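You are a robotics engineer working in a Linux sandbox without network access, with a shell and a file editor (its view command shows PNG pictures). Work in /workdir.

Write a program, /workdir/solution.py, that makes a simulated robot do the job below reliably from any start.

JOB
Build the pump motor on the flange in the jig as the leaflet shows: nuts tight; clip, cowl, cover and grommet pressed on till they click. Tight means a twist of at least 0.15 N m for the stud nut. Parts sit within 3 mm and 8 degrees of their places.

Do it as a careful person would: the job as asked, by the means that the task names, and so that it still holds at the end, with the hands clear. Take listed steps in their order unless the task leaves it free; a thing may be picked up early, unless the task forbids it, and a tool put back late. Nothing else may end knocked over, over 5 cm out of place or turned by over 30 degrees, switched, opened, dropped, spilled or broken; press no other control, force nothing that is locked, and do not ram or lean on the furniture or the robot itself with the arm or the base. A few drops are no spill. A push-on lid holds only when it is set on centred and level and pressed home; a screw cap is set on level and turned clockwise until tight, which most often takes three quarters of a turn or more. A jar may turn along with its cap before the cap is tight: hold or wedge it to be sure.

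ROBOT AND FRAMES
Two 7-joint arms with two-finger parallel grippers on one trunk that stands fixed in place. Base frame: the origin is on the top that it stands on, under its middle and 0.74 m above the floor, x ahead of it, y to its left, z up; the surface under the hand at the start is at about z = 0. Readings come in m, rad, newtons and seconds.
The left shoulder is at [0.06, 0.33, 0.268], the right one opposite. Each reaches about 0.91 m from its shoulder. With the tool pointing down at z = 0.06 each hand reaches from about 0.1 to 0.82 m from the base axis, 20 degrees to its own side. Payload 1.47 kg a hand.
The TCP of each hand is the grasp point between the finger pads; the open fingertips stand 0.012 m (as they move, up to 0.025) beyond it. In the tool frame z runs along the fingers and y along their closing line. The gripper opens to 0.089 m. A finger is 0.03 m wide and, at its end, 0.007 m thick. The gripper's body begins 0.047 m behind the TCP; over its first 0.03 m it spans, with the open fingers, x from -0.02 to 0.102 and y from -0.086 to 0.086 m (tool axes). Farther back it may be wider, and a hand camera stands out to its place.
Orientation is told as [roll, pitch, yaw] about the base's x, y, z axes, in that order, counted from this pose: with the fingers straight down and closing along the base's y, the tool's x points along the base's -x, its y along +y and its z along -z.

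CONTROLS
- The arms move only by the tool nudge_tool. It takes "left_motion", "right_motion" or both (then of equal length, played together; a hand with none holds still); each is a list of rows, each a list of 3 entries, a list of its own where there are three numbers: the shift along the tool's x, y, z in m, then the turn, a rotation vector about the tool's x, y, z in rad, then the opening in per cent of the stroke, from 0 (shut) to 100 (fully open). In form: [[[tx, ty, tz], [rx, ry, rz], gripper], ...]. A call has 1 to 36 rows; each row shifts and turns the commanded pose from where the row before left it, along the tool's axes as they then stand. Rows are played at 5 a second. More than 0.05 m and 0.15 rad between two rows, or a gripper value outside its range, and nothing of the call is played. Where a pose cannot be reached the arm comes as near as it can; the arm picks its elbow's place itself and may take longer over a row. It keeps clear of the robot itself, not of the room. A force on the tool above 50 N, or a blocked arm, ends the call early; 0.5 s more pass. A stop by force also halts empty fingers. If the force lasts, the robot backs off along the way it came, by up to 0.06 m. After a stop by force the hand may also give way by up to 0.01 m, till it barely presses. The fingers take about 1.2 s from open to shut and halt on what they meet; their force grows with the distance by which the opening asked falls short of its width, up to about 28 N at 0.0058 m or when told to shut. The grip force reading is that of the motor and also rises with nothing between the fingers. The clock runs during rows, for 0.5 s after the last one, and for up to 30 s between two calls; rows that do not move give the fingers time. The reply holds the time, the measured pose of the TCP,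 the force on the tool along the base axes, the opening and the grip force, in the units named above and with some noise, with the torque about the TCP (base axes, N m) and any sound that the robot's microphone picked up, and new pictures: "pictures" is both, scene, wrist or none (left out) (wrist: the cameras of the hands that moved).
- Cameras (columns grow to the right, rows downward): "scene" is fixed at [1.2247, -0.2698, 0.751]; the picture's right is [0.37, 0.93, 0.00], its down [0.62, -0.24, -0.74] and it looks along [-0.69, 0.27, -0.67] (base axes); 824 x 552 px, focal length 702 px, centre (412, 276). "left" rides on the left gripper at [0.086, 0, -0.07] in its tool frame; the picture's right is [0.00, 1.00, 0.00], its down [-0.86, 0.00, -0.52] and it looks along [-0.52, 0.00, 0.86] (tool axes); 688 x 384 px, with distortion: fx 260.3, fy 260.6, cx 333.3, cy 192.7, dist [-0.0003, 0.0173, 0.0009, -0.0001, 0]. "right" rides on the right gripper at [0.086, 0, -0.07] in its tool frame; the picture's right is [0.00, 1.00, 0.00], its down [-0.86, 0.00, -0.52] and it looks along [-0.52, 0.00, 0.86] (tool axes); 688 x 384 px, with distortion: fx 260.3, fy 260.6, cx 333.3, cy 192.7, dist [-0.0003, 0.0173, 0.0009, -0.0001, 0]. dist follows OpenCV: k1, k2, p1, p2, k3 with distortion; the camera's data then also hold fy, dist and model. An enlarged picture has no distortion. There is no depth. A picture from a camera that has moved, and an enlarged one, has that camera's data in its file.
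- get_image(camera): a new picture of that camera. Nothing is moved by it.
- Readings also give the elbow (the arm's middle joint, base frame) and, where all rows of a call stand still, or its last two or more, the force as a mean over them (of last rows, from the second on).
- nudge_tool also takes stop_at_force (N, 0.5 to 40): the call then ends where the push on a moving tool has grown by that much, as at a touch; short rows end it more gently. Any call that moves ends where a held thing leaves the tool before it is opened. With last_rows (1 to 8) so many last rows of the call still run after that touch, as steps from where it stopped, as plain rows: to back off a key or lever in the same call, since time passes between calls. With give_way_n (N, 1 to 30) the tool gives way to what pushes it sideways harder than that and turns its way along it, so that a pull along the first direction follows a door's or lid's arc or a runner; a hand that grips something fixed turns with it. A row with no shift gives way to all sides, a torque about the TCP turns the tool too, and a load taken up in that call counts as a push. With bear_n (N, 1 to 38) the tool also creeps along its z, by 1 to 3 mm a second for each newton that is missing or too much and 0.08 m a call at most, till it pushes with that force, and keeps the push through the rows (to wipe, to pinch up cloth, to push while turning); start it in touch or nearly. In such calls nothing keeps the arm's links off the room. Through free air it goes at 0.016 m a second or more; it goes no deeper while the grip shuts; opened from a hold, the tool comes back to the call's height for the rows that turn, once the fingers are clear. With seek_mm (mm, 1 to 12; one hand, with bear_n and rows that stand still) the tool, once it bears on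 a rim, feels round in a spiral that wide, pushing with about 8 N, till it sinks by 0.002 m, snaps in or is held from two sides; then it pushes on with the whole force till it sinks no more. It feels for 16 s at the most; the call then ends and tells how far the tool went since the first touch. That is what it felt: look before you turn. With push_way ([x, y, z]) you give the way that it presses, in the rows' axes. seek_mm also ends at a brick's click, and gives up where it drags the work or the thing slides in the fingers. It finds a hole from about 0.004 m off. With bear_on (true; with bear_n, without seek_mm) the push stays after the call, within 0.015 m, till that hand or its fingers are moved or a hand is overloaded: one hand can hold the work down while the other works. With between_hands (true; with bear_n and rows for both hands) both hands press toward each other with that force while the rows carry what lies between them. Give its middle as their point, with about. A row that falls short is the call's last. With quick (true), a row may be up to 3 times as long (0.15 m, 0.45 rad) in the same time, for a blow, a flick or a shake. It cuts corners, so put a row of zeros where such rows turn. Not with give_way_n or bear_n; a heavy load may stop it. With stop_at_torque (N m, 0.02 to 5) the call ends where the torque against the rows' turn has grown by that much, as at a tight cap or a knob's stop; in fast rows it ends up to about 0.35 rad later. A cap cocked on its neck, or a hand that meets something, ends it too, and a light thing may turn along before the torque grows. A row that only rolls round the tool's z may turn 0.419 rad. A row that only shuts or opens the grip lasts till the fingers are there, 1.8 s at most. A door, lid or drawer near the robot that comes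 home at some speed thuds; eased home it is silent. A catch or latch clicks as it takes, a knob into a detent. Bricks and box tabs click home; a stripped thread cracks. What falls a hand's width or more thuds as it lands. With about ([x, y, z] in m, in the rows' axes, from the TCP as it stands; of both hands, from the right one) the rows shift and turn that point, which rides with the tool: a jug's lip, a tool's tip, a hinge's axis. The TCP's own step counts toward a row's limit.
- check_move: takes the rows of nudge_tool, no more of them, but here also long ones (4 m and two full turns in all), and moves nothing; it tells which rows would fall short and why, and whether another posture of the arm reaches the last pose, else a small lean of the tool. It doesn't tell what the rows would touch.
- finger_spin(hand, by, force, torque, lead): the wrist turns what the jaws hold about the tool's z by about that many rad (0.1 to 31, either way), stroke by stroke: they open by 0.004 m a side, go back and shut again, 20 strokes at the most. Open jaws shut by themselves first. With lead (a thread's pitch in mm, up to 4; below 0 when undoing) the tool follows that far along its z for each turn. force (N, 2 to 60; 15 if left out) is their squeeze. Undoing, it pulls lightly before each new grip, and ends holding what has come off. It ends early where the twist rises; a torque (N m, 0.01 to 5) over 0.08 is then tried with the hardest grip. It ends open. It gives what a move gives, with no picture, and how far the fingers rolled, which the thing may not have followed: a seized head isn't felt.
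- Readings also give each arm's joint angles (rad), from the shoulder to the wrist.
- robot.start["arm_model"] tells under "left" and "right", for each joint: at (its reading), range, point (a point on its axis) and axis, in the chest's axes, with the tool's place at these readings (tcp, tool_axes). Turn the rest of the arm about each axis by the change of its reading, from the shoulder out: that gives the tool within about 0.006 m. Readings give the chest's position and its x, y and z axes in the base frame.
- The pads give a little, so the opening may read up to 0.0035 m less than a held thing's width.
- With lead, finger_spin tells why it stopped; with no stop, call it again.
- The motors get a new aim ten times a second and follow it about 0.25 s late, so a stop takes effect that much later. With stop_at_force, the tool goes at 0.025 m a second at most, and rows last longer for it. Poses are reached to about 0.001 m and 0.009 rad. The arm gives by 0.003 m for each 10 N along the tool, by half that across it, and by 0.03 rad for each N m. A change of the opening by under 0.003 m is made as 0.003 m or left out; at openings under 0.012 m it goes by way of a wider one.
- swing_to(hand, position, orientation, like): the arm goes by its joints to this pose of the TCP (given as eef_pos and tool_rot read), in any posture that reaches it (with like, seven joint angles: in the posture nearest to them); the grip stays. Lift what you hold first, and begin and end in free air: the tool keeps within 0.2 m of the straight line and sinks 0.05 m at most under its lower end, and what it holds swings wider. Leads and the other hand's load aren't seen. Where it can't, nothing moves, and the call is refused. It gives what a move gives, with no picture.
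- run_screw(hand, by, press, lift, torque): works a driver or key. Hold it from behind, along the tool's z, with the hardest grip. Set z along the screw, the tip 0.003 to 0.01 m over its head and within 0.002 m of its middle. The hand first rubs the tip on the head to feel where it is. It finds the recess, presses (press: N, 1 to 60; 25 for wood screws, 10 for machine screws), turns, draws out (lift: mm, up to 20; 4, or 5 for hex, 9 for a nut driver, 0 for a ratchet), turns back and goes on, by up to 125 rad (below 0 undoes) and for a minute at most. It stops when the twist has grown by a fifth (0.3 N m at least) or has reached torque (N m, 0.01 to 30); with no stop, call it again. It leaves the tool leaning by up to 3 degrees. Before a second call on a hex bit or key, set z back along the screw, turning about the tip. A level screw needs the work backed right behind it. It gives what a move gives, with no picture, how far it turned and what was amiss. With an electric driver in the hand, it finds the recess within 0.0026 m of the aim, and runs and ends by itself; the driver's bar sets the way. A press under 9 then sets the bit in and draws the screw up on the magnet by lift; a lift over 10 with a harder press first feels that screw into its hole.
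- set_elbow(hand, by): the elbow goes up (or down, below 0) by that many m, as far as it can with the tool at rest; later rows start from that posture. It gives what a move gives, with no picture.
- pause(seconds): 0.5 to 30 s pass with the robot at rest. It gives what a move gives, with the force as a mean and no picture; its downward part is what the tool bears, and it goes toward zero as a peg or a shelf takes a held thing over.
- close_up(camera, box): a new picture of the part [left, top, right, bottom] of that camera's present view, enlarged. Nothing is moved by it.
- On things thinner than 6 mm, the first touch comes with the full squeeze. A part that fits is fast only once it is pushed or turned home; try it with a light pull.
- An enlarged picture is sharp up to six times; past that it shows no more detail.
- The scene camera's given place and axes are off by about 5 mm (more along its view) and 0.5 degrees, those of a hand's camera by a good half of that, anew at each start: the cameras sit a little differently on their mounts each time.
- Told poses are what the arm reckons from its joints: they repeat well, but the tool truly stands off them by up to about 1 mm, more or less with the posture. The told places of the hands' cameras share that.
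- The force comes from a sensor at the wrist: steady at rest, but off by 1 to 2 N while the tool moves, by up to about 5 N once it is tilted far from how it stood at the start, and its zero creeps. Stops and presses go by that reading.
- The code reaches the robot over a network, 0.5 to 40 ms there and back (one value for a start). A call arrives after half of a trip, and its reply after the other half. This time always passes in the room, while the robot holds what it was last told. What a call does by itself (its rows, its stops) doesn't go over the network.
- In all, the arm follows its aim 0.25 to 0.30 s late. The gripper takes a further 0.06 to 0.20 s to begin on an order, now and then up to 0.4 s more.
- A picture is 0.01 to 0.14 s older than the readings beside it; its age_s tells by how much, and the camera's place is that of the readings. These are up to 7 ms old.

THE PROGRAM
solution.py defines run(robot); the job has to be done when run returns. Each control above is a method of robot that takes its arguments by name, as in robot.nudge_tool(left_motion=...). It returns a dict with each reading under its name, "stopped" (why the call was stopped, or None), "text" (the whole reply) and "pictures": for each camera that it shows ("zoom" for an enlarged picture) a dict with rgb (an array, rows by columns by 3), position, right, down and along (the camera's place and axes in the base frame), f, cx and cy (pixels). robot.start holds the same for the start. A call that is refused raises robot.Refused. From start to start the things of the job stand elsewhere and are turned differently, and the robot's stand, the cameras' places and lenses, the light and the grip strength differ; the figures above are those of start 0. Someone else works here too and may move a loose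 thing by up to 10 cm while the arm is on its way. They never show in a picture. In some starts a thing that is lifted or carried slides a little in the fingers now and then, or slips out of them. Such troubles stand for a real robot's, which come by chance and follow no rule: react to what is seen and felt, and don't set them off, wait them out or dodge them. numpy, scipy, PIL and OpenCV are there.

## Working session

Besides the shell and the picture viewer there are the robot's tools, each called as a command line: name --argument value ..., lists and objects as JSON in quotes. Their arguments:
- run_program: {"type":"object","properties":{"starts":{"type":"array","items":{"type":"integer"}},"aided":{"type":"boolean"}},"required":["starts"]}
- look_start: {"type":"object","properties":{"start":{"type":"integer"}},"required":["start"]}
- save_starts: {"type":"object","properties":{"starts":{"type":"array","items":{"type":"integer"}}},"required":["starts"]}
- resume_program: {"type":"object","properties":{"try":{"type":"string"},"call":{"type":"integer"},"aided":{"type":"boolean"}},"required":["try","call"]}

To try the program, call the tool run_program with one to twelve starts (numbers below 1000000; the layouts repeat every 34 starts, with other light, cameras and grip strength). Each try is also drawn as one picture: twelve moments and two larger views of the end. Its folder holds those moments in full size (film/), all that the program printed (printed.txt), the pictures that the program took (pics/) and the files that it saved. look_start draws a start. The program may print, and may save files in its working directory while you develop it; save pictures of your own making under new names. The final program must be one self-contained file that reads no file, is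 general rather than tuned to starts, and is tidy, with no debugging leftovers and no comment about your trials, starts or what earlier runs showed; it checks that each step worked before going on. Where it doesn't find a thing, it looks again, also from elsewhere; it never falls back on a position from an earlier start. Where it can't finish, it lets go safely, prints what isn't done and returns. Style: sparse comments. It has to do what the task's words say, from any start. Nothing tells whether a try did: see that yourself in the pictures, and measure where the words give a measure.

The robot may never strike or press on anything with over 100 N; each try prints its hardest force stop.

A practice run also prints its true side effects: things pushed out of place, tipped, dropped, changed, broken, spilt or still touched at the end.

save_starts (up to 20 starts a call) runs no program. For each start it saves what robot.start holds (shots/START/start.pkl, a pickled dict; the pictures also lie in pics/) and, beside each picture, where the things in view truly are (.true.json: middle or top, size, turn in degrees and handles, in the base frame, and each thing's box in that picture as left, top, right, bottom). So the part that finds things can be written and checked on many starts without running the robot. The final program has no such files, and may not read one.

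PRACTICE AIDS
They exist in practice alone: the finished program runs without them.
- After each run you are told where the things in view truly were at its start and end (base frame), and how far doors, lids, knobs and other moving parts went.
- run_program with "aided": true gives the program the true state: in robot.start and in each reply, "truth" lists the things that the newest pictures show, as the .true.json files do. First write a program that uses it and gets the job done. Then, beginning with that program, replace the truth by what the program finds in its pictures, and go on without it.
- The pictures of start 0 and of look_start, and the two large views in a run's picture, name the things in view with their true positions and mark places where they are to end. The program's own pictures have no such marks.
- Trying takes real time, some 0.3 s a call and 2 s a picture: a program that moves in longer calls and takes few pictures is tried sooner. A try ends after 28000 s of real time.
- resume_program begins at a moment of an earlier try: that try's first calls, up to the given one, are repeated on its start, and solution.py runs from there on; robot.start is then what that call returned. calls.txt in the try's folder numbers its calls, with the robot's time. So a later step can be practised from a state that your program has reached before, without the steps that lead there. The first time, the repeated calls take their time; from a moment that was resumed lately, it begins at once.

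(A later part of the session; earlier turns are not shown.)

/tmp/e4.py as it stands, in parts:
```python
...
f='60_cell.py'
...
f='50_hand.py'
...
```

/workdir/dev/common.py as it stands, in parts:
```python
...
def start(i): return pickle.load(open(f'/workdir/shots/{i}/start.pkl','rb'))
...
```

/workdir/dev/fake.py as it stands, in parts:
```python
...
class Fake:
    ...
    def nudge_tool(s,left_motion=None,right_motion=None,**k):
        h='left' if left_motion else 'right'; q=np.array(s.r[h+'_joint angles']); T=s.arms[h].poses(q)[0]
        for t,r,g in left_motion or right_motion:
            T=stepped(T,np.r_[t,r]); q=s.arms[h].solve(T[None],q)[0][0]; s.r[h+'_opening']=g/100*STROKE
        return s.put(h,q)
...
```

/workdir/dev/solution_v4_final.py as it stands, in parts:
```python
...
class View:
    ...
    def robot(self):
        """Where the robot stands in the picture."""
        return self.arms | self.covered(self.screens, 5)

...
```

```bash
cd /workdir && awk '$2>170 && $2<275' runs/051_start130/calls.txt | awk '{printf "%s:%s:%s  ", $1,$2,$4} END{print ""}'; ls runs/051_start130/pics | sed -n 100,200p | grep png | tr '\n' ' '; ls -la --time-style=full-iso runs/051_start*/calls.txt; cat src/05_dev.py
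```

```text
165:170.8:nudge_tool  166:171.9:swing_to  167:173.8:nudge_tool  168:175.7:nudge_tool  169:176.4:nudge_tool  170:177.2:nudge_tool  171:178.0:nudge_tool  172:178.7:nudge_tool  173:179.5:nudge_tool  174:180.3:nudge_tool  175:181.4:nudge_tool  176:182.4:nudge_tool  177:184.4:swing_to  178:186.6:swing_to  179:187.9:nudge_tool  180:187.9:close_up  181:189.0:nudge_tool  182:189.1:close_up  183:190.0:nudge_tool  184:191.0:nudge_tool  185:192.2:nudge_tool  186:192.2:close_up  187:193.6:nudge_tool  188:194.4:nudge_tool  189:194.4:close_up  190:195.6:nudge_tool  191:197.2:swing_to  192:200.4:nudge_tool  193:200.4:close_up  194:200.4:close_up  195:200.5:close_up  196:201.5:nudge_tool  197:203.2:nudge_tool  198:203.9:nudge_tool  199:204.7:nudge_tool  200:205.5:nudge_tool  201:206.2:nudge_tool  202:207.0:nudge_tool  203:208.0:nudge_tool  204:209.2:nudge_tool  205:209.9:nudge_tool  206:210.7:nudge_tool  207:212.1:nudge_tool  208:212.9:swing_to  209:213.7:nudge_tool  210:215.4:nudge_tool  211:216.1:nudge_tool  212:216.9:nudge_tool  213:217.7:nudge_tool  214:218.4:nudge_tool  215:219.2:nudge_tool  216:220.0:nudge_tool  217:220.8:nudge_tool  218:221.5:nudge_tool  219:222.3:nudge_tool  220:223.1:nudge_tool  221:223.8:nudge_tool  222:224.6:nudge_tool  223:225.3:nudge_tool  224:226.1:nudge_tool  225:226.9:nudge_tool  226:228.2:nudge_tool  227:229.0:nudge_tool  228:229.8:nudge_tool  229:231.3:nudge_tool  230:232.7:nudge_tool  231:234.3:nudge_tool  232:235.6:swing_to  233:237.0:swing_to  234:239.3:swing_to  235:240.5:nudge_tool  236:240.5:close_up  237:241.6:nudge_tool  238:241.6:close_up  239:242.5:nudge_tool  240:243.7:nudge_tool  241:245.0:nudge_tool  242:245.0:close_up  243:246.4:nudge_tool  244:247.2:nudge_tool  245:247.2:close_up  246:248.4:nudge_tool  247:250.0:swing_to  248:251.8:swing_to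  249:253.4:swing_to  250:256.6:nudge_tool  251:256.6:close_up  252:256.6:close_up  253:256.7:close_up  254:257.7:nudge_tool  255:262.7:nudge_tool  256:263.9:nudge_tool  257:264.8:nudge_tool  258:266.0:nudge_tool  259:267.4:nudge_tool  260:268.3:swing_to  261:269.4:nudge_tool  262:271.6:nudge_tool  263:273.0:nudge_tool  264:274.4:swing_to  
064_zoom.png 065_zoom.png 066_zoom.png 069_zoom.png 070_zoom.png 071_zoom.png 073_zoom.png 074_zoom.png 075_zoom.png 079_zoom.png 081_zoom.png 086_zoom.png 089_zoom.png 094_zoom.png 095_zoom.png 128_zoom.png 130_zoom.png 135_zoom.png 138_zoom.png 144_zoom.png 145_zoom.png 164_zoom.png 166_zoom.png 171_zoom.png 174_zoom.png 179_zoom.png 180_zoom.png 181_zoom.png 206_zoom.png 208_zoom.png 212_zoom.png 216_zoom.png 220_zoom.png 221_zoom.png 222_zoom.png 267_zoom.png 269_zoom.png 273_zoom.png 276_zoom.png 283_zoom.png 284_zoom.png 285_zoom.png 299_zoom.png 301_zoom.png 303_zoom.png 304_zoom.png 307_zoom.png 310_zoom.png 312_zoom.png 314_zoom.png 317_zoom.png -rw-r--r-- 1 agent agent 30693 1970-01-01 00:00:00.000000000 +0000 runs/051_start120/calls.txt
-rw-r--r-- 1 agent agent 15933 1970-01-01 00:00:00.000000000 +0000 runs/051_start121/calls.txt
-rw-r--r-- 1 agent agent 18006 1970-01-01 00:00:00.000000000 +0000 runs/051_start122/calls.txt
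-rw-r--r-- 1 agent agent 17047 1970-01-01 00:00:00.000000000 +0000 runs/051_start123/calls.txt
-rw-r--r-- 1 agent agent 17837 1970-01-01 00:00:00.000000000 +0000 runs/051_start124/calls.txt
-rw-r--r-- 1 agent agent 18331 1970-01-01 00:00:00.000000000 +0000 runs/051_start125/calls.txt
-rw-r--r-- 1 agent agent 16969 1970-01-01 00:00:00.000000000 +0000 runs/051_start126/calls.txt
-rw-r--r-- 1 agent agent 16374 1970-01-01 00:00:00.000000000 +0000 runs/051_start127/calls.txt
-rw-r--r-- 1 agent agent 19134 1970-01-01 00:00:00.000000000 +0000 runs/051_start128/calls.txt
-rw-r--r-- 1 agent agent 18135 1970-01-01 00:00:00.000000000 +0000 runs/051_start129/calls.txt
-rw-r--r-- 1 agent agent 12476 1970-01-01 00:00:00.000000000 +0000 runs/051_start130/calls.txt
-rw-r--r-- 1 agent agent 17130 1970-01-01 00:00:00.000000000 +0000 runs/051_start133/calls.txt
import time as _time, pickle as _pickle, os as _os, sys as _sys  # DEV
_t0 = _time.time(); _n = [0]; _fits = []; _pics = []; _out = [None]  # DEV
def say(*a, loud=False):  # DEV
    if _out[0] is None: _out[0] = open("log.txt", "w")  # DEV
    with np.printoptions(suppress=True, linewidth=200):  # DEV
        for f in [_out[0]] + [_sys.stdout] * bool(loud): print("[%d %.0fs]" % (_n[0], _time.time() - _t0), *[np.round(x, 2) if isinstance(x, (float, np.ndarray, np.floating)) else x for x in a], flush=True, file=f)  # DEV
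def log(hand, r):  # DEV
    _n[0] += 1  # DEV
    extra = [l for l in r["text"].split("\n") if not any(l.startswith(k) for k in ("time_s", "left_", "right_", "chest", "hardest", "stops so")) and "joints allow" not in l]  # DEV
    say("    ", hand.side[0], "t %.1f" % r["time_s"], "p", hand.pose[:3, 3] / MM, "err", (hand.pose[:3, 3] - hand.aim[:3, 3]) / MM, "a", np.degrees(turn_vector(hand.pose[:3, :3] @ hand.aim[:3, :3].T)).round(1), "F", hand.reading("ft_force"), "w %.1f/%.0fN" % (hand.opening / MM, hand.reading("finger_force")), "T", hand.reading("wrist_torque"), "q", hand.joints[[2, 6]], *extra)  # DEV
def keep(cell, view, hand):  # DEV
    _n[0] += 1; _pics.append(_n[0]); _pickle.dump(_pics, open("pics.pkl", "wb")); view.number = _n[0]; view.side = hand.side if hand else "scene"; view.tool = (hand.pose, hand.opening) if hand else None  # DEV
def note(tag, view, thing, support, screens=(), more={}):  # DEV
    _fits.append(dict(more, tag=tag, number=view.number, told=view.told, bench=view.mount.bench, tool=view.tool, side=view.side, camera=view.pose, name=thing.name, pose=thing.pose, support=support, screens=[(s.name, s.pose, s.shape.tubes, s.shape.boxes) for s in [*screens, *view.screens] if s is not thing and view.may_hide(s, thing)]))  # DEV
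    _pickle.dump(_fits, open("fits.pkl", "wb"))  # DEV
_drops = {}  # DEV
def sabotage(hand, rows, options):  # DEV
    return rows  # DEV
```

```bash
cd /workdir && for r in runs/050_start*; do python3 - $r <<'P'
import sys,re
L=open(sys.argv[1]+'/log.txt').read().split('\n')
out=[]
for i,l in enumerate(L):
    m=re.search(r'pressed (bearing|spacer|seal|fan)',l)
    if m:
        ws=[re.search(r'w ([\d.]+/\d+)N',x) for x in L[i-2:i+4]]
        out.append(m.group(1)[:4]+' '+','.join(w.group(1) for w in ws if w))
print(sys.argv[1][-3:],' | '.join(out[1:]))
P
done; n=$(grep -n "pressed bearing" runs/050_start102/log.txt | tail -1 | cut -d: -f1); sed -n "$((n-22)),$((n+8))p" runs/050_start102/log.txt | sed -E 's/ +/ /g' | cut -c1-200
```

```text
102 bear 12.4/0,12.4/0,12.4/0,12.4/0 | spac 12.8/0,12.8/0,12.8/0,12.8/0 | seal 12.8/1,13.2/2,12.4/0,12.4/0 | fan 12.8/0,12.8/0,12.8/0,12.8/0
103 bear 12.9/1,12.9/0,12.9/0,12.9/0 | spac 12.9/1,12.9/0,12.3/0,12.3/0 | seal 12.3/1,12.9/1,12.3/0,12.3/0 | fan 13.2/1,13.2/1,12.9/0,12.9/0
105 bear 12.7/1,12.7/1,12.7/0,12.7/0 | spac 12.7/0,12.7/0,12.7/0,12.7/0 | seal 13.2/0,12.4/0,12.4/0 | fan 12.4/1,12.4/1,12.4/0,12.4/0
106 bear 12.8/0,12.8/0,12.8/0,12.8/0 | spac 12.4/0,12.4/0,12.4/0,12.4/0 | seal 12.4/0,12.4/0,12.4/0,12.0/0 | fan 12.8/0,12.8/0,12.4/0,12.4/0
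110 bear 13.0/0,13.0/0,13.0/0,13.0/0 | spac 13.0/0,13.0/0,13.0/0,13.0/0 | seal 13.0/1,13.0/1,12.2/0,12.2/0 | fan 13.0/0,13.0/0,13.0/0,13.0/0
112 bear 14.4/2,12.4/4,12.4/0,12.8/0 | spac 12.8/0,12.8/0,12.8/0,12.8/0 | seal 12.4/1,12.8/2,12.0/1,12.0/0 | fan 12.8/0,12.8/0,13.2/1,12.8/0
113 bear 13.2/1,13.2/1,12.7/1,12.7/0 | spac 12.7/0,12.7/0,12.7/0,12.7/0 | seal 12.5/0,12.5/0,12.0/0,12.0/0 | fan 10.0/6,9.5/6,9.5/6,12.7/0
114 bear 12.8/1,12.8/0,12.4/0,12.4/0 | spac 12.8/0,12.8/0,12.8/0,12.8/0 | seal 13.6/4,13.6/3,12.8/0,12.4/0 | fan 12.4/0,12.4/0,12.8/1,12.4/0
115 bear 13.5/2,10.8/12,12.3/1,12.3/0 | spac 12.9/0,12.9/1,12.9/0,12.3/0 | seal 12.3/2,12.3/0,12.0/0,12.0/0 | fan 12.9/0,12.9/0,12.9/0,12.9/0
117 bear 12.7/0,13.3/0,12.7/0,12.7/0 | spac 12.7/0,12.7/0,12.7/1,12.7/0 | seal 12.4/0,12.4/0,12.4/0,12.4/0 | fan 12.1/0,12.1/0,12.1/0,12.1/0
118 bear 12.7/0,12.7/0,12.7/0,12.7/0 | spac 12.7/0,12.7/0,12.3/0,12.3/0 | seal 12.0/0,12.0/0,12.3/0,12.0/0 | fan 12.7/0,12.7/0,12.7/0,12.7/0
119 bear 12.2/0,12.2/0,12.2/0,12.2/0 | spac 13.0/0,13.0/0,13.0/0,13.0/0 | seal 13.0/1,13.0/1,12.2/0,12.2/0 | fan 13.0/0,13.0/0,13.0/0,13.0/0
[189 275s] r t 202.1 p [499.7 50. 164.7] err [-0.6 -0.4 0. ] a [ 0.1 -0.1 -0.2] F [0.7 0.5 0.2] w 25.6/28N T [ 0. 0.02 -0.01] q [ 0.02 -0.84]
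[189 275s] lowered 0 [ -0.69 0.45 137.13] release 96
[190 276s] r t 203.2 p [499.7 50. 164.6] err [-0.6 -0.4 -0.1] a [ 0.1 -0.1 0. ] F [ 0.3 0.2 -0.1] w 30.4/0N T [-0.03 0.04 -0.02] q [ 0.02 -0.85]
[191 276s] r t 204.2 p [499.8 50.1 178.8] err [-0.5 -0.3 0.73] a [ 0.1 -0.2 0. ] F [0.1 0.2 0. ] w 30.4/0N T [-0.02 0.01 -0.02] q [ 0.03 -0.85]
[192 277s] r t 204.9 p [499.3 49.7 187.5] err [-1. -0.7 0.24] a [ 0.1 -0.1 0. ] F [ 0.4 0. -0.3] w 30.4/0N T [ 0.01 0.05 -0.01] q [ 0.03 -0.85]
[193 279s] r t 206.4 p [499.6 49.9 187.5] err [-0.7 -0.5 0.24] a [ 0.1 -0.1 0. ] F [ 0.3 0.1 -0.2] w 12.4/0N T [-0.01 0.03 -0.01] q [ 0.03 -0.85]
[194 280s] r t 207.2 p [500.4 49.7 199.3] err [ 0.1 -0.32 0.26] a [ 0.1 -0. 0.3] F [ 0.3 0.1 -0.2] w 12.4/0N T [ 0.01 0.05 -0.01] q [ 0.03 -0.86]
[195 280s] r t 207.9 p [499.8 51.3 181.7] err [-0.29 0.46 0.75] a [ 0.1 -0. 0.3] F [-0.2 0.1 0. ] w 12.4/0N T [ 0. -0.04 -0.02] q [ 0.03 -0.85]
[196 283s] r t 210.2 p [500. 51.6 170.5] err [-0.09 0.76 49.55] a [0. 0.1 0.3] F [0.2 0.1 0.8] w 12.4/0N T [-0.03 0.02 -0.02] q [ 0.04 -0.85] stopped in row 9 (right hand): the force on the tool chang
[197 284s] r t 211.0 p [500.4 51.2 170.3] err [1.26 0.61 4.67] a [ 0.3 -0.3 0.1] F [-0.2 -0.1 6.7] w 12.4/0N T [ 0.01 0.05 -0.02] q [ 0.04 -0.85]
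[198 285s] r t 211.7 p [500.2 51.1 170.1] err [2.33 1.33 9.43] a [ 0.5 -0.6 -0. ] F [-0.4 -0.1 12.6] w 12.4/0N T [ 0. 0.03 -0.02] q [ 0.04 -0.85]
[199 287s] r t 212.5 p [499.3 50.7 165.4] err [2.68 1.64 9.72] a [ 0.6 -0.7 -0. ] F [ 0.5 0.2 12.6] w 12.4/0N T [ 0.02 0.02 -0.02] q [ 0.04 -0.85]
[200 288s] r t 213.2 p [498.9 50.4 161.2] err [ 2.59 1.81 10.33] a [ 0.6 -0.7 -0. ] F [ 0.7 0.3 12.5] w 12.4/0N T [ 0.02 0. -0.01] q [ 0.04 -0.85]
[201 289s] r t 214.0 p [498.8 49.7 156. ] err [2.47 1.39 9.89] a [ 0.6 -0.7 -0. ] F [ 0.5 0.8 12.7] w 12.4/0N T [ 0.01 0.02 -0.02] q [ 0.04 -0.85]
[202 291s] r t 214.7 p [498.9 50.1 151.8] err [ 2.69 1.32 10.42] a [ 0.6 -0.7 -0. ] F [ 0.9 0.6 12.5] w 12.4/0N T [ 0. 0.03 -0.01] q [ 0.04 -0.85]
[203 292s] r t 215.5 p [499. 50.2 146.4] err [2.72 1.38 9.72] a [ 0.6 -0.7 -0.2] F [ 0.8 0.5 12.9] w 12.4/0N T [ 0.03 0.02 -0.01] q [ 0.04 -0.85]
[204 293s] r t 216.2 p [498.9 50.3 141.7] err [2.65 1.55 9.74] a [ 0.6 -0.7 -0.3] F [ 0.7 0.3 12.8] w 12.4/0N T [ 0.03 0.02 -0.02] q [ 0.04 -0.85]
[205 295s] r t 216.9 p [498.9 50.3 137.4] err [ 2.63 1.76 10.21] a [ 0.6 -0.7 -0.3] F [ 1. 0.5 12.8] w 12.4/0N T [ 0.03 0.04 -0.01] q [ 0.04 -0.85]
[206 296s] r t 217.7 p [499.1 50.1 132.4] err [2.7 1.72 9.91] a [ 0.6 -0.7 -0.2] F [ 0.5 1.1 13. ] w 12.4/0N T [ 0.04 0.01 -0.01] q [ 0.04 -0.85]
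[207 298s] r t 218.4 p [499.4 50.2 128.7] err [ 3.36 1.42 10.9 ] a [ 0.6 -0.7 -0.2] F [ 0.5 0.2 13.6] w 12.4/0N T [ 0. 0.05 -0.01] q [ 0.04 -0.85]
[208 299s] r t 219.2 p [499.5 50.3 128.7] err [ 4.32 2.66 15.64] a [ 0.7 -0.8 -0.2] F [-1.4 -0.8 20.8] w 12.4/0N T [-0.07 0.17 -0.01] q [ 0.04 -0.85]
[209 300s] r t 219.9 p [499.4 50.2 128.7] err [ 4.9 3.05 16.54] a [ 0.8 -0.9 -0.3] F [-0.8 -0.4 21.7] w 12.4/0N T [-0.06 0.13 -0.01] q [ 0.04 -0.85]
[209 300s] pressed bearing 137.55 -> 95.75 of 96 force 21.7 []
[210 303s] r t 221.1 p [499.6 49. 128.6] err [ 0.2 -1.2 -0.1] a [-0. -0. -0.3] F [0.2 0.2 1. ] w 12.4/0N T [ 0. 0.05 -0.01] q [ 0.04 -0.85]
[210 303s] STATE 4 call 210 t 221.1
[211 304s] r t 222.4 p [499.1 49.2 186.1] err [-0.3 -1. -1. ] a [-0. 0.1 -0.3] F [ 0.1 0. -0.3] w 12.4/0N T [ 0.02 0.02 -0.01] q [ 0.05 -0.85]
[211 306s] take spacer right tilt 0.0 18 15.02 0.06
[212 308s] r t 225.1 p [335.4 -0.7 200.4] err [-0.33 -0.31 -0.23] a [ 0.3 0.1 -0.1] F [ 0.3 0. -0.1] w 12.4/0N T [ 0.01 0.04 -0.01] q [ 0.09 -0.18]
[213 308s] r t 226.2 p [335.6 -0.1 90.3] err [-0.13 0.29 -0.33] a [-0. 0.2 0.1] F [ 0.1 0.3 -0.1] w 12.4/0N T [-0.02 0.01 -0.01] q [ 0.11 -0.16]
[214 309s] r t 227.3 p [335.6 -0. 90.4] err [-0.13 0.39 -0.23] a [-0.1 0.1 0.1] F [0.3 0.1 0. ] w 29.6/0N T [ 0. 0.03 -0.01] q [ 0.11 -0.16]
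[215 310s] confirm spacer 0.69 [335.7 -0.7 0.59] moved [-0.03 -0.32 0.4 ] 0.0
```

```bash
cd /workdir && cat > solution.py <<'P'
def run(robot):
    print(robot.start["text"][:1500] if "text" in robot.start else robot.start.keys())
    for k in robot.start:
        if k not in ("pictures", "arm_model", "text"): print(k, robot.start[k])
    robot.get_image(camera="right"); robot.get_image(camera="left")
    robot.close_up(camera="scene", box=[340, 190, 500, 330])
    raise SystemExit
P
cp solution.py dev/probe.py; awk '$2>200 && $2<330' runs/051_start121/calls.txt | awk '{printf "%s:%s:%s  ", $1,$2,substr($4,1,2)} END{print ""}'; grep -n finger_spin runs/051_start120/calls.txt | head -12;  grep -c finger_spin runs/051_start120/calls.txt
```

```text
201:200.8:nu  202:203.1:sw  203:204.9:sw  204:206.5:sw  205:208.8:sw  206:211.0:nu  207:211.0:cl  208:212.1:nu  209:212.2:cl  210:213.7:nu  211:213.8:cl  212:215.4:sw  213:219.1:sw  214:220.7:nu  215:220.7:cl  216:223.3:sw  217:224.9:sw  218:225.0:cl  219:226.9:sw  220:227.0:cl  221:236.8:nu  222:238.2:sw  223:240.6:sw  224:240.6:cl  225:241.7:nu  226:241.8:cl  227:242.7:nu  228:243.8:nu  229:244.9:nu  230:245.0:cl  231:246.4:nu  232:247.1:nu  233:247.2:cl  234:248.4:nu  235:250.7:sw  236:254.7:nu  237:254.7:cl  238:254.8:cl  239:254.9:cl  240:255.9:nu  241:257.7:nu  242:258.4:nu  243:259.2:nu  244:260.0:nu  245:260.7:nu  246:261.7:nu  247:262.9:nu  248:263.8:nu  249:264.6:nu  250:266.0:nu  251:267.0:sw  252:267.7:nu  253:269.7:nu  254:270.4:nu  255:271.2:nu  256:272.0:nu  257:272.8:nu  258:273.5:nu  259:274.3:nu  260:275.1:nu  261:275.8:nu  262:276.6:nu  263:277.3:nu  264:278.1:nu  265:278.9:nu  266:279.6:nu  267:280.4:nu  268:281.2:nu  269:281.9:nu  270:282.7:nu  271:284.1:nu  272:285.4:nu  273:288.0:sw  274:289.1:sw  275:290.1:sw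  276:292.9:sw  277:294.9:sw  278:296.3:nu  279:296.3:cl  280:297.5:nu  281:297.5:cl  282:298.5:nu  283:299.6:nu  284:301.0:nu  285:301.0:cl  286:302.4:nu  287:303.2:nu  288:303.2:cl  289:304.4:nu  290:306.4:sw  291:309.5:nu  292:309.6:cl  293:309.6:cl  294:309.7:cl  295:311.1:nu  296:316.0:nu  297:317.2:nu  298:318.1:nu  299:319.3:nu  300:320.7:nu  301:321.6:sw  302:322.7:nu  303:324.9:nu  304:326.2:nu  305:327.5:sw  306:329.6:nu  307:329.7:cl  
340:340 439.8 s finger_spin
344:344 502.1 s finger_spin
348:348 553.4 s finger_spin
385:385 654.5 s finger_spin
389:389 706.3 s finger_spin
394:394 777.3 s finger_spin
398:398 839.1 s finger_spin
402:402 901.5 s finger_spin
406:406 954.0 s finger_spin
411:411 1032.7 s finger_spin
415:415 1072.0 s finger_spin
431:431 1173.5 s finger_spin
112
```

resume_program --try "051_start130" --call 231

```text
start 130: the program ran to its end; ended at 234 s after 3 calls; force stops 0; side effects: mo rotor is still touched; picture: runs/052_start130/film.png
truly, at the start (base frame, m): motor bearing middle [0.381, 0.078, 0.004], turned -108.0 degrees; motor stator middle [0.26, 0.143, 0.03], turned 118.0 degrees; motor rotor middle [0.315, 0.007, 0.066], turned -69.0 degrees; motor bearing middle [0.3, -0.05, 0.004], turned 36.0 degrees; bearing spacer middle [0.412, -0.181, 0.004], turned -99.0 degrees; rear shield middle [0.843, 0.245, 0.01], turned -159.0 degrees; dust seal middle [0.219, 0.023, 0.004], turned 172.0 degrees; motor fan middle [0.653, 0.08, 0.006], turned -149.0 degrees; motor capacitor middle [0.102, 0.119, 0.019], turned 7.0 degrees; connector block middle [0.184, 0.259, 0.018], turned 30.0 degrees; stud nut middle [0.373, -0.082, 0.007], turned 44.0 degrees; stud nut middle [0.39, 0.197, 0.007], turned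 78.0 degrees; stud nut middle [0.741, -0.028, 0.007], turned 176.0 degrees; fan clip middle [0.698, -0.054, 0.006], turned -13.0 degrees; motor cowl middle [0.459, 0.173, 0.023], turned -161.0 degrees; box cover middle [0.636, 0.165, 0.013], turned 0.0 degrees
truly, at the end (base frame, m): motor bearing middle [0.5, 0.051, 0.046], turned -62.0 degrees; motor stator middle [0.499, 0.031, 0.072], turned 0.0 degrees; motor rotor middle [0.497, 0.05, 0.133], turned -127.0 degrees; motor bearing middle [0.497, 0.049, 0.155], turned 8.0 degrees; bearing spacer middle [0.412, -0.181, 0.004], turned -99.0 degrees; rear shield middle [0.843, 0.245, 0.01], turned -159.0 degrees; dust seal middle [0.219, 0.023, 0.004], turned 172.0 degrees; motor fan middle [0.653, 0.08, 0.006], turned -149.0 degrees; motor capacitor middle [0.102, 0.119, 0.019], turned 7.0 degrees; connector block middle [0.184, 0.259, 0.018], turned 30.0 degrees; stud nut middle [0.373, -0.082, 0.007], turned 44.0 degrees; stud nut middle [0.39, 0.197, 0.007], turned 78.0 degrees; stud nut middle [0.741, -0.028, 0.007], turned 176.0 degrees; fan clip middle [0.698, -0.054, 0.006], turned -13.0 degrees; motor cowl middle [0.459, 0.173, 0.023], turned -161.0 degrees; box cover middle [0.636, 0.165, 0.013], turned 0.0 degrees
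time_s: 234.3
left_eef_pos: [0.3185, 0.4091, 0.3702]
left_tool_rot: [-0.003, -0.001, 1.869]
left_ft_force: [0.5, -0.4, 0.0]
left_mean force: [0.49, -0.36, -0.05]
left_wrist_torque: [0.05, 0.08, 0.0]
left_opening: 0.0
left_finger_force: 22.6
left_joint angles: [-0.297, -0.691, 0.0, 2.227, -0.002, 1.602, -1.569]
left_elbow: [-0.0799, 0.2869, 0.527]
right_eef_pos: [0.497, 0.0496, 0.1849]
right_tool_rot: [0.0, 0.0, -1.564]
right_ft_force: [0.1, 0.1, -3.3]
right_mean force: [0.17, 0.22, -3.36]
right_wrist_torque: [-0.01, 0.0, 0.0]
right_opening: 0.0095
right_finger_force: 6.5
right_joint angles: [0.665, 0.401, 0.059, 1.639, -0.024, 1.103, -0.846]
right_elbow: [0.1859, -0.2271, 0.517]
right joints allow a turn about the tool's z of: [4.363, -2.269]
chest position: [-0.0002, 0.0, 0.2681]
chest axes: [[1.0, 0.0, -0.0001], [0.0, 1.0, 0.0], [0.0001, 0.0, 1.0]]
stopped None
time_s 234.3
left_eef_pos [0.3185, 0.4091, 0.3702]
left_tool_rot [-0.003, -0.001, 1.869]
left_ft_force [0.5, -0.4, 0.0]
left_mean force [0.49, -0.36, -0.05]
left_wrist_torque [0.05, 0.08, 0.0]
left_opening 0.0
left_finger_force 22.6
left_joint angles [-0.297, -0.691, 0.0, 2.227, -0.002, 1.602, -1.569]
left_elbow [-0.0799, 0.2869, 0.527]
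right_eef_pos [0.497, 0.0496, 0.1849]
right_tool_rot [0.0, 0.0, -1.564]
right_ft_force [0.1, 0.1, -3.3]
right_mean force [0.17, 0.22, -3.36]
right_wrist_torque [-0.01, 0.0, 0.0]
right_opening 0.0095
right_finger_force 6.5
right_joint angles [0.665, 0.401, 0.059, 1.639, -0.024, 1.103, -0.846]
right_elbow [0.1859, -0.2271, 0.517]
right joints allow a turn about the tool's z of [4.363, -2.269]
chest position [-0.0002, 0.0, 0.2681]
chest axes [[1.0, 0.0, -0.0001], [0.0, 1.0, 0.0], [0.0001, 0.0, 1.0]]
```

```bash
cd /workdir; awk '$1>=300 && $1<=392' runs/051_start120/calls.txt | awk '{printf "%s:%s:%s  ", $1,$2,substr($4,1,2)} END{print ""}'; python3 - <<'P'
import glob,json
from PIL import Image,ImageDraw
calls=[l.split() for l in open('runs/051_start120/calls.txt')]
cl=[int(c[0]) for c in calls if c[3]=='close_up']
fs=sorted(glob.glob('runs/051_start120/pics/*_zoom.png'),key=lambda f:int(f.split('/')[-1].split('_')[0]))
print(len(cl),len(fs))
m=dict(zip(cl,fs)); sel=[n for n in cl if 334<=n<=396]
sel=[n for n in sel if n<352 or n>378][:9]
print(sel)
ims=[Image.open(m[n]).resize((516,288)) for n in sel]
W=Image.new('RGB',(516*3,288*3))
for i,(n,im) in enumerate(zip(sel,ims)):
    ImageDraw.Draw(im).text((5,5),str(n),fill='red'); W.paste(im,(516*(i%3),288*(i//3)))
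W.save('pics/m.png')
P
grep -h -A0 -E "gauge" runs/050_start1*/log.txt | sed -E 's/ +/ /g' | awk '{print}' | head -40
```

```text
300:335.4:nu  301:336.8:nu  302:338.4:nu  303:339.7:nu  304:341.0:nu  305:342.0:nu  306:343.4:nu  307:345.1:sw  308:348.1:sw  309:349.0:sw  310:350.2:nu  311:350.2:cl  312:351.3:nu  313:351.3:cl  314:352.2:nu  315:353.3:nu  316:354.7:nu  317:354.7:cl  318:356.3:nu  319:357.0:nu  320:357.0:cl  321:358.2:nu  322:359.6:sw  323:362.1:nu  324:362.1:cl  325:362.2:cl  326:363.2:nu  327:365.7:nu  328:366.7:nu  329:367.5:nu  330:368.2:nu  331:369.4:nu  332:370.4:nu  333:371.1:nu  334:372.3:nu  335:373.4:sw  336:374.4:nu  337:374.4:cl  338:375.8:nu  339:377.1:nu  340:439.8:fi  341:439.8:cl  342:440.7:nu  343:442.1:nu  344:502.1:fi  345:502.1:cl  346:503.0:nu  347:504.4:nu  348:553.4:fi  349:553.4:cl  350:554.5:nu  351:556.5:sw  352:558.2:sw  353:559.1:sw  354:559.9:nu  355:559.9:cl  356:561.0:nu  357:561.0:cl  358:562.0:nu  359:563.0:nu  360:564.4:nu  361:564.4:cl  362:566.0:nu  363:566.7:nu  364:566.7:cl  365:567.9:nu  366:569.0:sw  367:571.8:nu  368:571.8:cl  369:571.8:cl  370:572.8:nu  371:575.1:nu  372:575.8:nu  373:576.6:nu  374:577.4:nu  375:578.1:nu  376:579.3:nu  377:580.2:nu  378:581.0:nu  379:582.2:nu  380:583.3:sw  381:584.3:nu  382:584.3:cl  383:585.5:nu  384:586.6:nu  385:654.5:fi  386:654.5:cl  387:655.5:nu  388:656.6:nu  389:706.3:fi  390:707.4:nu  391:707.4:cl  392:708.5:nu  
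326 326
[337, 341, 345, 349, 382, 386, 391, 395]
[307 433s] gauge 0.8 [ 46.12 0.06 113.56] was 113.9
--
[311 529s] gauge 0.32 [ 45.84 -0.7 112. ] was 110.9
--
[315 627s] gauge 0.77 [ 46.67 -0.2 108.02] was 108.7
--
[348 670s] gauge 0.78 [-45.96 0.02 112.6 ] was 113.9
--
[352 787s] gauge 0.85 [-46.2 -0.33 110.66] was 111.34
--
[356 895s] gauge 0.86 [-46.2 -0.34 108.22] was 108.82
--
[360 996s] gauge 0.32 [-46.22 0.16 106.98] was 108.0
--
[366 1000s] gauge 0.83 [ 45.53 -0.01 108.94] was 108.7
--
[370 1066s] gauge 0.83 [ 46.08 0.45 107.42] was 108.02
--
[404 1102s] gauge 0.85 [ -1.14 46.34 113.58] was 113.9
--
[408 1195s] gauge 0.9 [ -0.23 46.12 110.32] was 111.15
--
[412 1301s] gauge 0.81 [ -0.23 46.18 107.72] was 108.62
--
[416 1366s] gauge 0.68 [ -0.16 46.42 108.36] was 108.0
--
[329 476s] gauge 0.84 [ 46.34 -0.17 114.36] was 113.9
--
[333 570s] gauge 0.74 [ 45.66 -0.4 111.86] was 111.16
--
[337 682s] gauge 0.73 [ 45.75 -0.39 109.28] was 108.71
--
[373 725s] gauge 0.32 [-46.11 -0.08 114.5 ] was 113.9
--
[377 833s] gauge 0.82 [-46.12 -0.39 110.58] was 111.11
--
[381 935s] gauge 0.8 [-46.13 -0.4 108.35] was 108.61
--
[385 1003s] gauge 0.78 [-45.55 0.21 107.76] was 108.0
--
```

View /workdir/pics/m.png

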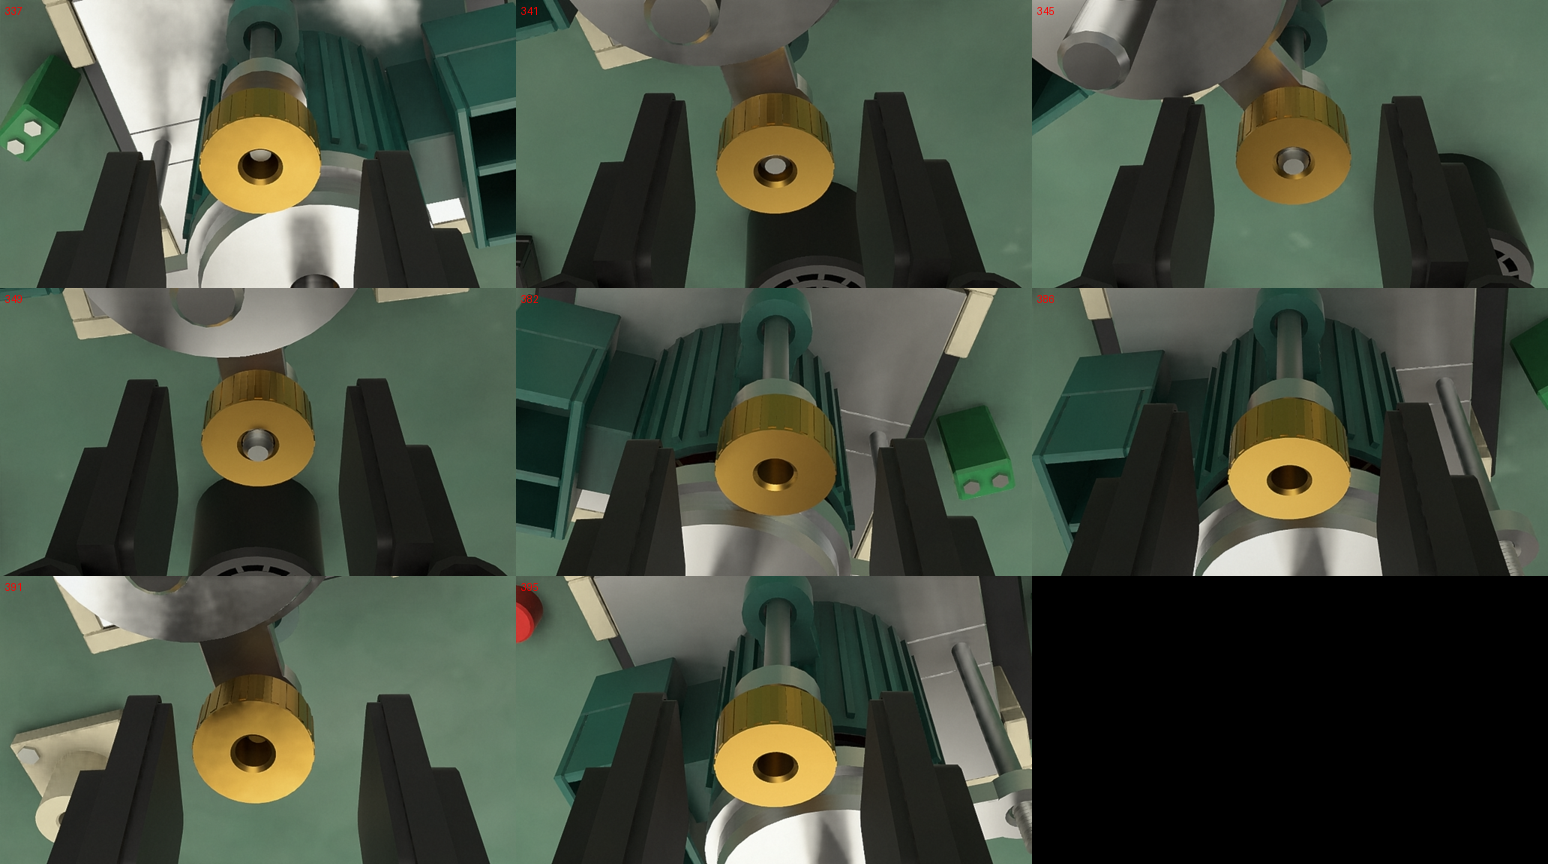

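```bash
cd /workdir && python3 - <<'P'
import glob,re
import numpy as np
D=[]
for f in sorted(glob.glob('runs/0[3-5]*/log.txt')):
    L=open(f).read().split('\n'); r=f.split('/')[1]
    for i,l in enumerate(L):
        m=re.search(r'gauge ([\d.]+) \[(.*)\] was ([\d.]+)',l)
        if m:
            z=float(m.group(2).split()[-1]); s=float(m.group(1)); w=float(m.group(3))
            if s>.42:
                D.append(z-w)
                if abs(z-w)>1.7: print(r,l.strip())
        m=re.search(r'pressed (bearing|spacer|seal|fan|shield).* force ([\d.]+)',l)
        if m and ' of 42 ' not in l:
            ws=[re.search(r'F \[(.*?)\] w ([\d.]+)/(\d+)N',x) for x in L[i-7:i+4]]
            ws=[(float(w.group(1).split()[-1]),float(w.group(2)),int(w.group(3))) for w in ws if w]
            span=20 if m.group(1)=='shield' else 12.5
            if any(abs(w[1]-span)>1.3 for w in ws[-6:]): print('   ',r,m.group(1),' '.join('%.0fN:%.1f/%d'%w for w in ws))
print(len(D),np.mean(D),np.std(D))
F=[]
for f in sorted(glob.glob('runs/0[3-5]*/log.txt')):
    for l in open(f):
        m=re.search(r'pressed (\w+) ([\d.]+) -> ([\d.]+) of ([\d.]+) force ([-\d.]+)',l)
        if m: F.append((m.group(1)+m.group(4),float(m.group(2))-float(m.group(4)),float(m.group(3))-float(m.group(4)),float(m.group(5))))
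for n in sorted({x[0] for x in F}):
    a=np.array([x[1:] for x in F if x[0]==n]); print(n,len(a),'touch %.2f±%.2f end %.2f±%.2f'%(a[:,0].mean(),a[:,0].std(),a[:,1].mean(),a[:,1].std()),'force',np.percentile(a[:,2],[0,50,80,100]).round(0))
P
grep -n -A22 "def gripper_shape" src/30_arm.py; grep -n -A4 "def fingertip" src/30_arm.py
```

```text
031_start2 [383 1032s]   gauge 0.66 [-45.96  -0.22 108.67] was 111.09
031_start2 [431 1401s]   gauge 0.66 [  0.28  46.2  112.27] was 110.13
031_start2 [443 1744s]   gauge 0.83 [ -0.46  46.1  105.8 ] was 108.0
    031_start5 shield 15N:20.5/0 18N:20.5/1 23N:20.8/2 28N:22.4/7 34N:24.0/5 38N:18.9/4 38N:18.9/4 1N:19.7/0 -0N:19.7/0
031_start6 [334 571s]   gauge 0.83 [ 45.59  -0.62 114.19] was 111.78
031_start6 [443 1649s]   gauge 0.67 [ -0.17  46.37 108.89] was 110.85
    031_start7 shield 6N:20.3/0 13N:20.3/0 18N:20.3/1 22N:20.7/2 24N:21.7/3 34N:17.7/4 33N:17.7/3 3N:19.9/0 0N:20.3/0
    031_start7 seal 16N:12.7/0 17N:12.7/0 18N:13.1/1 16N:12.7/0 21N:13.1/1 28N:13.7/2 29N:14.1/3 1N:10.4/0 0N:13.1/0
    031_start9 shield 8N:20.0/0 15N:20.4/2 23N:21.6/3 29N:23.2/5 33N:25.2/9 40N:19.2/10 39N:22.0/8 1N:19.2/0 -1N:19.6/0
    031_start9 seal 14N:13.2/0 14N:13.2/1 15N:13.2/1 14N:13.2/0 14N:13.2/1 21N:10.8/21 21N:10.4/20 -2N:12.5/0 -2N:12.0/0
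    034_start1 shield 13N:20.5/0 18N:20.5/1 23N:20.8/2 25N:20.8/3 33N:20.8/7 30N:17.2/2 34N:17.5/3 0N:19.5/0 -0N:19.5/0
    034_start11 shield 22N:20.8/3 2N:19.9/0 8N:19.9/0 14N:20.4/1 23N:20.8/2 29N:26.0/6 29N:16.8/5 1N:19.9/0 -1N:19.9/0
    034_start15 shield 0N:20.5/0 1N:20.5/0 8N:20.5/0 12N:20.5/1 18N:17.2/0 25N:20.8/2 27N:14.9/3 1N:11.6/0 0N:20.1/0
    035_start17 seal -0N:12.9/0 1N:12.9/0 6N:12.9/0 8N:12.9/0 12N:12.9/0 19N:13.3/1 21N:9.9/28 0N:12.2/0 -0N:12.5/0
    035_start44 shield 10N:20.5/0 16N:20.5/1 20N:20.7/2 22N:25.3/4 27N:19.6/2 32N:19.6/3 29N:19.6/3 2N:18.4/0 -1N:18.4/0
    035_start44 seal 16N:13.1/0 16N:13.1/0 16N:13.1/1 16N:13.1/0 19N:13.1/1 27N:10.3/20 27N:10.3/20 -0N:12.0/0 -1N:12.4/0
    039_start40 shield 1N:20.5/0 5N:20.5/0 11N:20.5/0 18N:20.5/2 21N:20.8/2 30N:21.9/5 30N:16.7/2 1N:19.7/0 -0N:19.7/0
    045_start70 shield 12N:20.5/0 16N:20.5/1 21N:20.8/2 22N:20.8/2 26N:32.3/10 36N:18.5/3 36N:18.5/3 0N:17.2/0 -1N:20.1/0
    045_start73 shield 22N:20.8/2 24N:22.0/4 30N:24.0/8 33N:16.4/2 30N:17.6/0 31N:25.6/6 32N:26.4/6 2N:19.6/0 2N:19.6/0
045_start74 [354 653s]   gauge 0.81 [ 45.87  -0.11 113.52] was 111.79
045_start74 [411 1321s]   gauge 0.8 [ 45.65  -0.04 111.25] was 108.99
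    045_start74 seal 15N:12.5/0 20N:12.7/0 26N:13.2/3 30N:13.6/3 36N:13.6/3 40N:14.4/5 42N:14.8/7 2N:12.5/0 -0N:12.5/0
    045_start74 fan 18N:12.7/0 24N:13.2/1 29N:13.6/4 36N:9.9/8 41N:9.9/8 43N:9.9/8 42N:9.9/9 1N:9.7/6 -0N:12.5/0
045_start75 [312 563s]   gauge 0.9 [ 45.51   0.32 114.83] was 111.51
045_start75 [316 723s]   gauge 0.88 [ 45.41  -0.18 109.66] was 111.73
045_start75 [364 1277s]   gauge 0.84 [-46.41  -0.03 106.25] was 108.0
    045_start77 shield 19N:21.1/2 24N:29.3/7 5N:16.3/0 11N:19.6/1 19N:19.9/2 27N:21.1/3 36N:16.8/6 3N:19.9/0 0N:19.9/0
    045_start82 bearing 22N:12.9/0 22N:12.9/1 22N:13.3/1 22N:13.3/1 28N:13.3/1 36N:13.7/2 36N:10.9/10 1N:12.5/0 -0N:12.5/0
045_start82 [509 2033s]   gauge 0.61 [ -0.87  45.83 109.76] was 108.0
    045_start82 seal 12N:13.3/0 12N:13.3/1 12N:13.3/1 13N:13.3/1 19N:13.3/1 22N:17.5/7 21N:12.9/1 2N:12.1/0 -0N:12.1/0
    049_start31 shield 12N:20.3/1 16N:20.9/1 22N:20.9/2 26N:20.9/6 32N:17.1/3 35N:17.7/4 35N:17.7/4 -0N:19.7/0 -1N:19.7/0
    050_start106 shield 12N:20.4/0 18N:20.4/1 22N:20.8/1 22N:20.8/2 29N:16.8/3 31N:16.8/2 31N:16.8/2 3N:19.2/0 0N:19.6/0
    050_start112 bearing 26N:13.2/1 27N:13.2/1 26N:13.2/1 32N:13.2/1 36N:13.2/2 32N:14.4/2 37N:12.4/4 2N:12.4/0 0N:12.8/0
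    050_start113 fan 0N:12.7/0 1N:12.7/0 7N:12.7/0 14N:12.7/1 20N:13.2/2 27N:10.0/6 28N:9.5/6 0N:9.5/6 0N:12.7/0
    050_start115 bearing 23N:13.2/1 23N:13.2/1 23N:13.2/1 23N:13.2/1 29N:13.2/1 31N:13.5/2 33N:10.8/12 0N:12.3/1 -1N:12.3/0
    050_start115 shield 0N:20.1/0 5N:20.4/0 12N:20.4/1 18N:17.7/0 23N:20.4/2 27N:33.6/7 2N:15.6/1 -1N:19.5/0
    050_start118 shield -0N:19.9/0 0N:19.9/0 6N:20.3/0 13N:20.3/1 15N:20.3/1 22N:23.9/4 24N:18.1/2 0N:19.9/0 -0N:19.9/0
588 -0.16879251700680392 0.573292855744258
bearing42 56 touch 2.67±1.05 end 0.22±0.41 force [ 8. 28. 32. 44.]
bearing96 48 touch 30.78±19.70 end -0.01±0.38 force [ 8. 25. 33. 38.]
capacitor63.3 42 touch 0.11±0.47 end -0.13±0.45 force [ 7.  9. 10. 39.]
clip136.7 42 touch 1.23±0.65 end -0.27±0.50 force [ 8. 22. 28. 30.]
connector62.2 42 touch -0.55±0.49 end -0.61±0.47 force [ 7.  9. 10. 12.]
cover86 44 touch 1.28±0.81 end 0.13±0.73 force [ 8. 21. 24. 44.]
cowl108 43 touch 1.15±0.57 end -0.47±0.54 force [16. 24. 30. 42.]
fan124 43 touch 0.44±0.54 end 0.21±0.48 force [ 7.  9. 10. 42.]
grommet106 42 touch 1.53±0.51 end 0.08±0.51 force [ 8. 22. 25. 32.]
rotor12 50 touch 0.03±0.41 end -0.07±0.41 force [ 7.  8.  9. 12.]
seal116 43 touch 14.66±10.40 end 0.22±0.49 force [ 2. 23. 28. 42.]
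shield96 45 touch 2.14±2.40 end 0.26±0.64 force [ 2. 10. 30. 39.]
spacer104 47 touch 0.16±0.37 end -0.04±0.38 force [ 7.  9.  9. 10.]
stator42 60 touch 0.12±0.41 end -0.18±0.87 force [ 2.  9. 11. 15.]
37:def gripper_shape(opening):
38-    face, tip = opening / 2 / MM, fingertip(opening) / MM
39-    shape = Shape().box((-22, 29), (-54, 54), (-120, -45))
40-    for side in (-1, 1):
41-        shape.box((-16.5, 16.5), (side * (face + 0.2), side * (face + 14)), (tip - 41, tip + 0.3))
42-        shape.box((-15, 15), (side * (face - 1), side * (face + 40)), (tip - 75, tip - 38))
43-    return shape
44-
45-
46-class Arm:
47-    """Kinematics for many postures at once."""
48-
49-    def __init__(self, start, side):
50-        model = start["arm_model"][side]
51-        chest = frame(start["chest position"], np.array(start["chest axes"]).T)
52-        self.zero, self.limits = np.array(model["at"]), np.array(model["range"])
53-        self.points, self.axes = carry(chest, model["point"]), unit(np.array(model["axis"]) @ chest[:3, :3].T)
54-        self.tool = chest @ frame(model["tcp"], turn(turn_vector(np.array(model["tool_axes"]).T)))
55-        self.shoulder = self.points[0]
56-        self.cross = np.cross(np.eye(3), self.axes[:, None])
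57-        self.links, self.balls = self.body()
58-
59-    def body(self):
6:def fingertip(opening):
7-    """How far the fingertips stand beyond the TCP."""
8-    return np.sqrt(0.055 ** 2 - (opening / 2 - 0.009) ** 2) - 0.03004
9-
10-
```

```bash
cd /workdir && cat > solution.py <<'P'
def run(robot):
    side = "right" if robot.start["right_eef_pos"][2] < robot.start["left_eef_pos"][2] else "left"
    def show(tag, r): print(tag, r["time_s"], [r[f"{side}_{k}"] for k in ("eef_pos", "ft_force", "opening", "finger_force")], r.get("stopped"))
    show("start", robot.start)
    def go(tag, rows): show(tag, robot.nudge_tool(**{f"{side}_motion": rows}))
    go("open 22", [[[0, 0, 0], [0, 0, 0], 22 / .888]])
    go("rise", [[[0, 0, -0.003], [0, 0, 0], 22 / .888]])
    go("rise", [[[0, 0, -0.003], [0, 0, 0], 22 / .888]])
    go("rise", [[[0, 0, -0.01], [0, 0, 0], 22 / .888]] * 2)
P
```

```text
(no output)
```

resume_program --try "051_start130" --call 229

```text
start 130: the program ran to its end; ended at 235 s after 4 calls; force stops 0; side effects: none; picture: runs/053_start130/film.png
truly, at the start (base frame, m): motor bearing middle [0.381, 0.078, 0.004], turned -108.0 degrees; motor stator middle [0.26, 0.143, 0.03], turned 118.0 degrees; motor rotor middle [0.315, 0.007, 0.066], turned -69.0 degrees; motor bearing middle [0.3, -0.05, 0.004], turned 36.0 degrees; bearing spacer middle [0.412, -0.181, 0.004], turned -99.0 degrees; rear shield middle [0.843, 0.245, 0.01], turned -159.0 degrees; dust seal middle [0.219, 0.023, 0.004], turned 172.0 degrees; motor fan middle [0.653, 0.08, 0.006], turned -149.0 degrees; motor capacitor middle [0.102, 0.119, 0.019], turned 7.0 degrees; connector block middle [0.184, 0.259, 0.018], turned 30.0 degrees; stud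 nut middle [0.373, -0.082, 0.007], turned 44.0 degrees; stud nut middle [0.39, 0.197, 0.007], turned 78.0 degrees; stud nut middle [0.741, -0.028, 0.007], turned 176.0 degrees; fan clip middle [0.698, -0.054, 0.006], turned -13.0 degrees; motor cowl middle [0.459, 0.173, 0.023], turned -161.0 degrees; box cover middle [0.636, 0.165, 0.013], turned 0.0 degrees
truly, at the end (base frame, m): motor bearing middle [0.5, 0.051, 0.046], turned -62.0 degrees; motor stator middle [0.499, 0.032, 0.072], turned 0.0 degrees; motor rotor middle [0.499, 0.051, 0.078], turned -129.0 degrees; motor bearing middle [0.499, 0.05, 0.1], turned 6.0 degrees; bearing spacer middle [0.412, -0.181, 0.004], turned -99.0 degrees; rear shield middle [0.843, 0.245, 0.01], turned -159.0 degrees; dust seal middle [0.219, 0.023, 0.004], turned 172.0 degrees; motor fan middle [0.653, 0.08, 0.006], turned -149.0 degrees; motor capacitor middle [0.102, 0.119, 0.019], turned 7.0 degrees; stud nut middle [0.373, -0.082, 0.007], turned 44.0 degrees; stud nut middle [0.39, 0.197, 0.007], turned 78.0 degrees; stud nut middle [0.741, -0.028, 0.007], turned 176.0 degrees; fan clip middle [0.698, -0.054, 0.006], turned -13.0 degrees; motor cowl middle [0.459, 0.173, 0.023], turned -161.0 degrees; box cover middle [0.636, 0.165, 0.013], turned 0.0 degrees; cable grommet middle [0.721, 0.081, 0.008], turned 41.0 degrees
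start 231.3 [[0.4988, 0.0503, 0.1296], [2.6, 1.2, 1.5], 0.0095, 6.9] None
open 22 232.5 [[0.4969, 0.0506, 0.1293], [-0.8, 1.0, 2.5], 0.0213, 0.0] None
rise 233.2 [[0.4978, 0.0496, 0.1318], [0.3, 0.4, 0.1], 0.0217, 0.0] None
rise 234.0 [[0.4975, 0.0495, 0.1347], [0.2, 0.3, -0.1], 0.0217, 0.1] None
rise 235.0 [[0.4974, 0.0497, 0.155], [-0.1, 0.2, 0.2], 0.0217, 0.1] None
```

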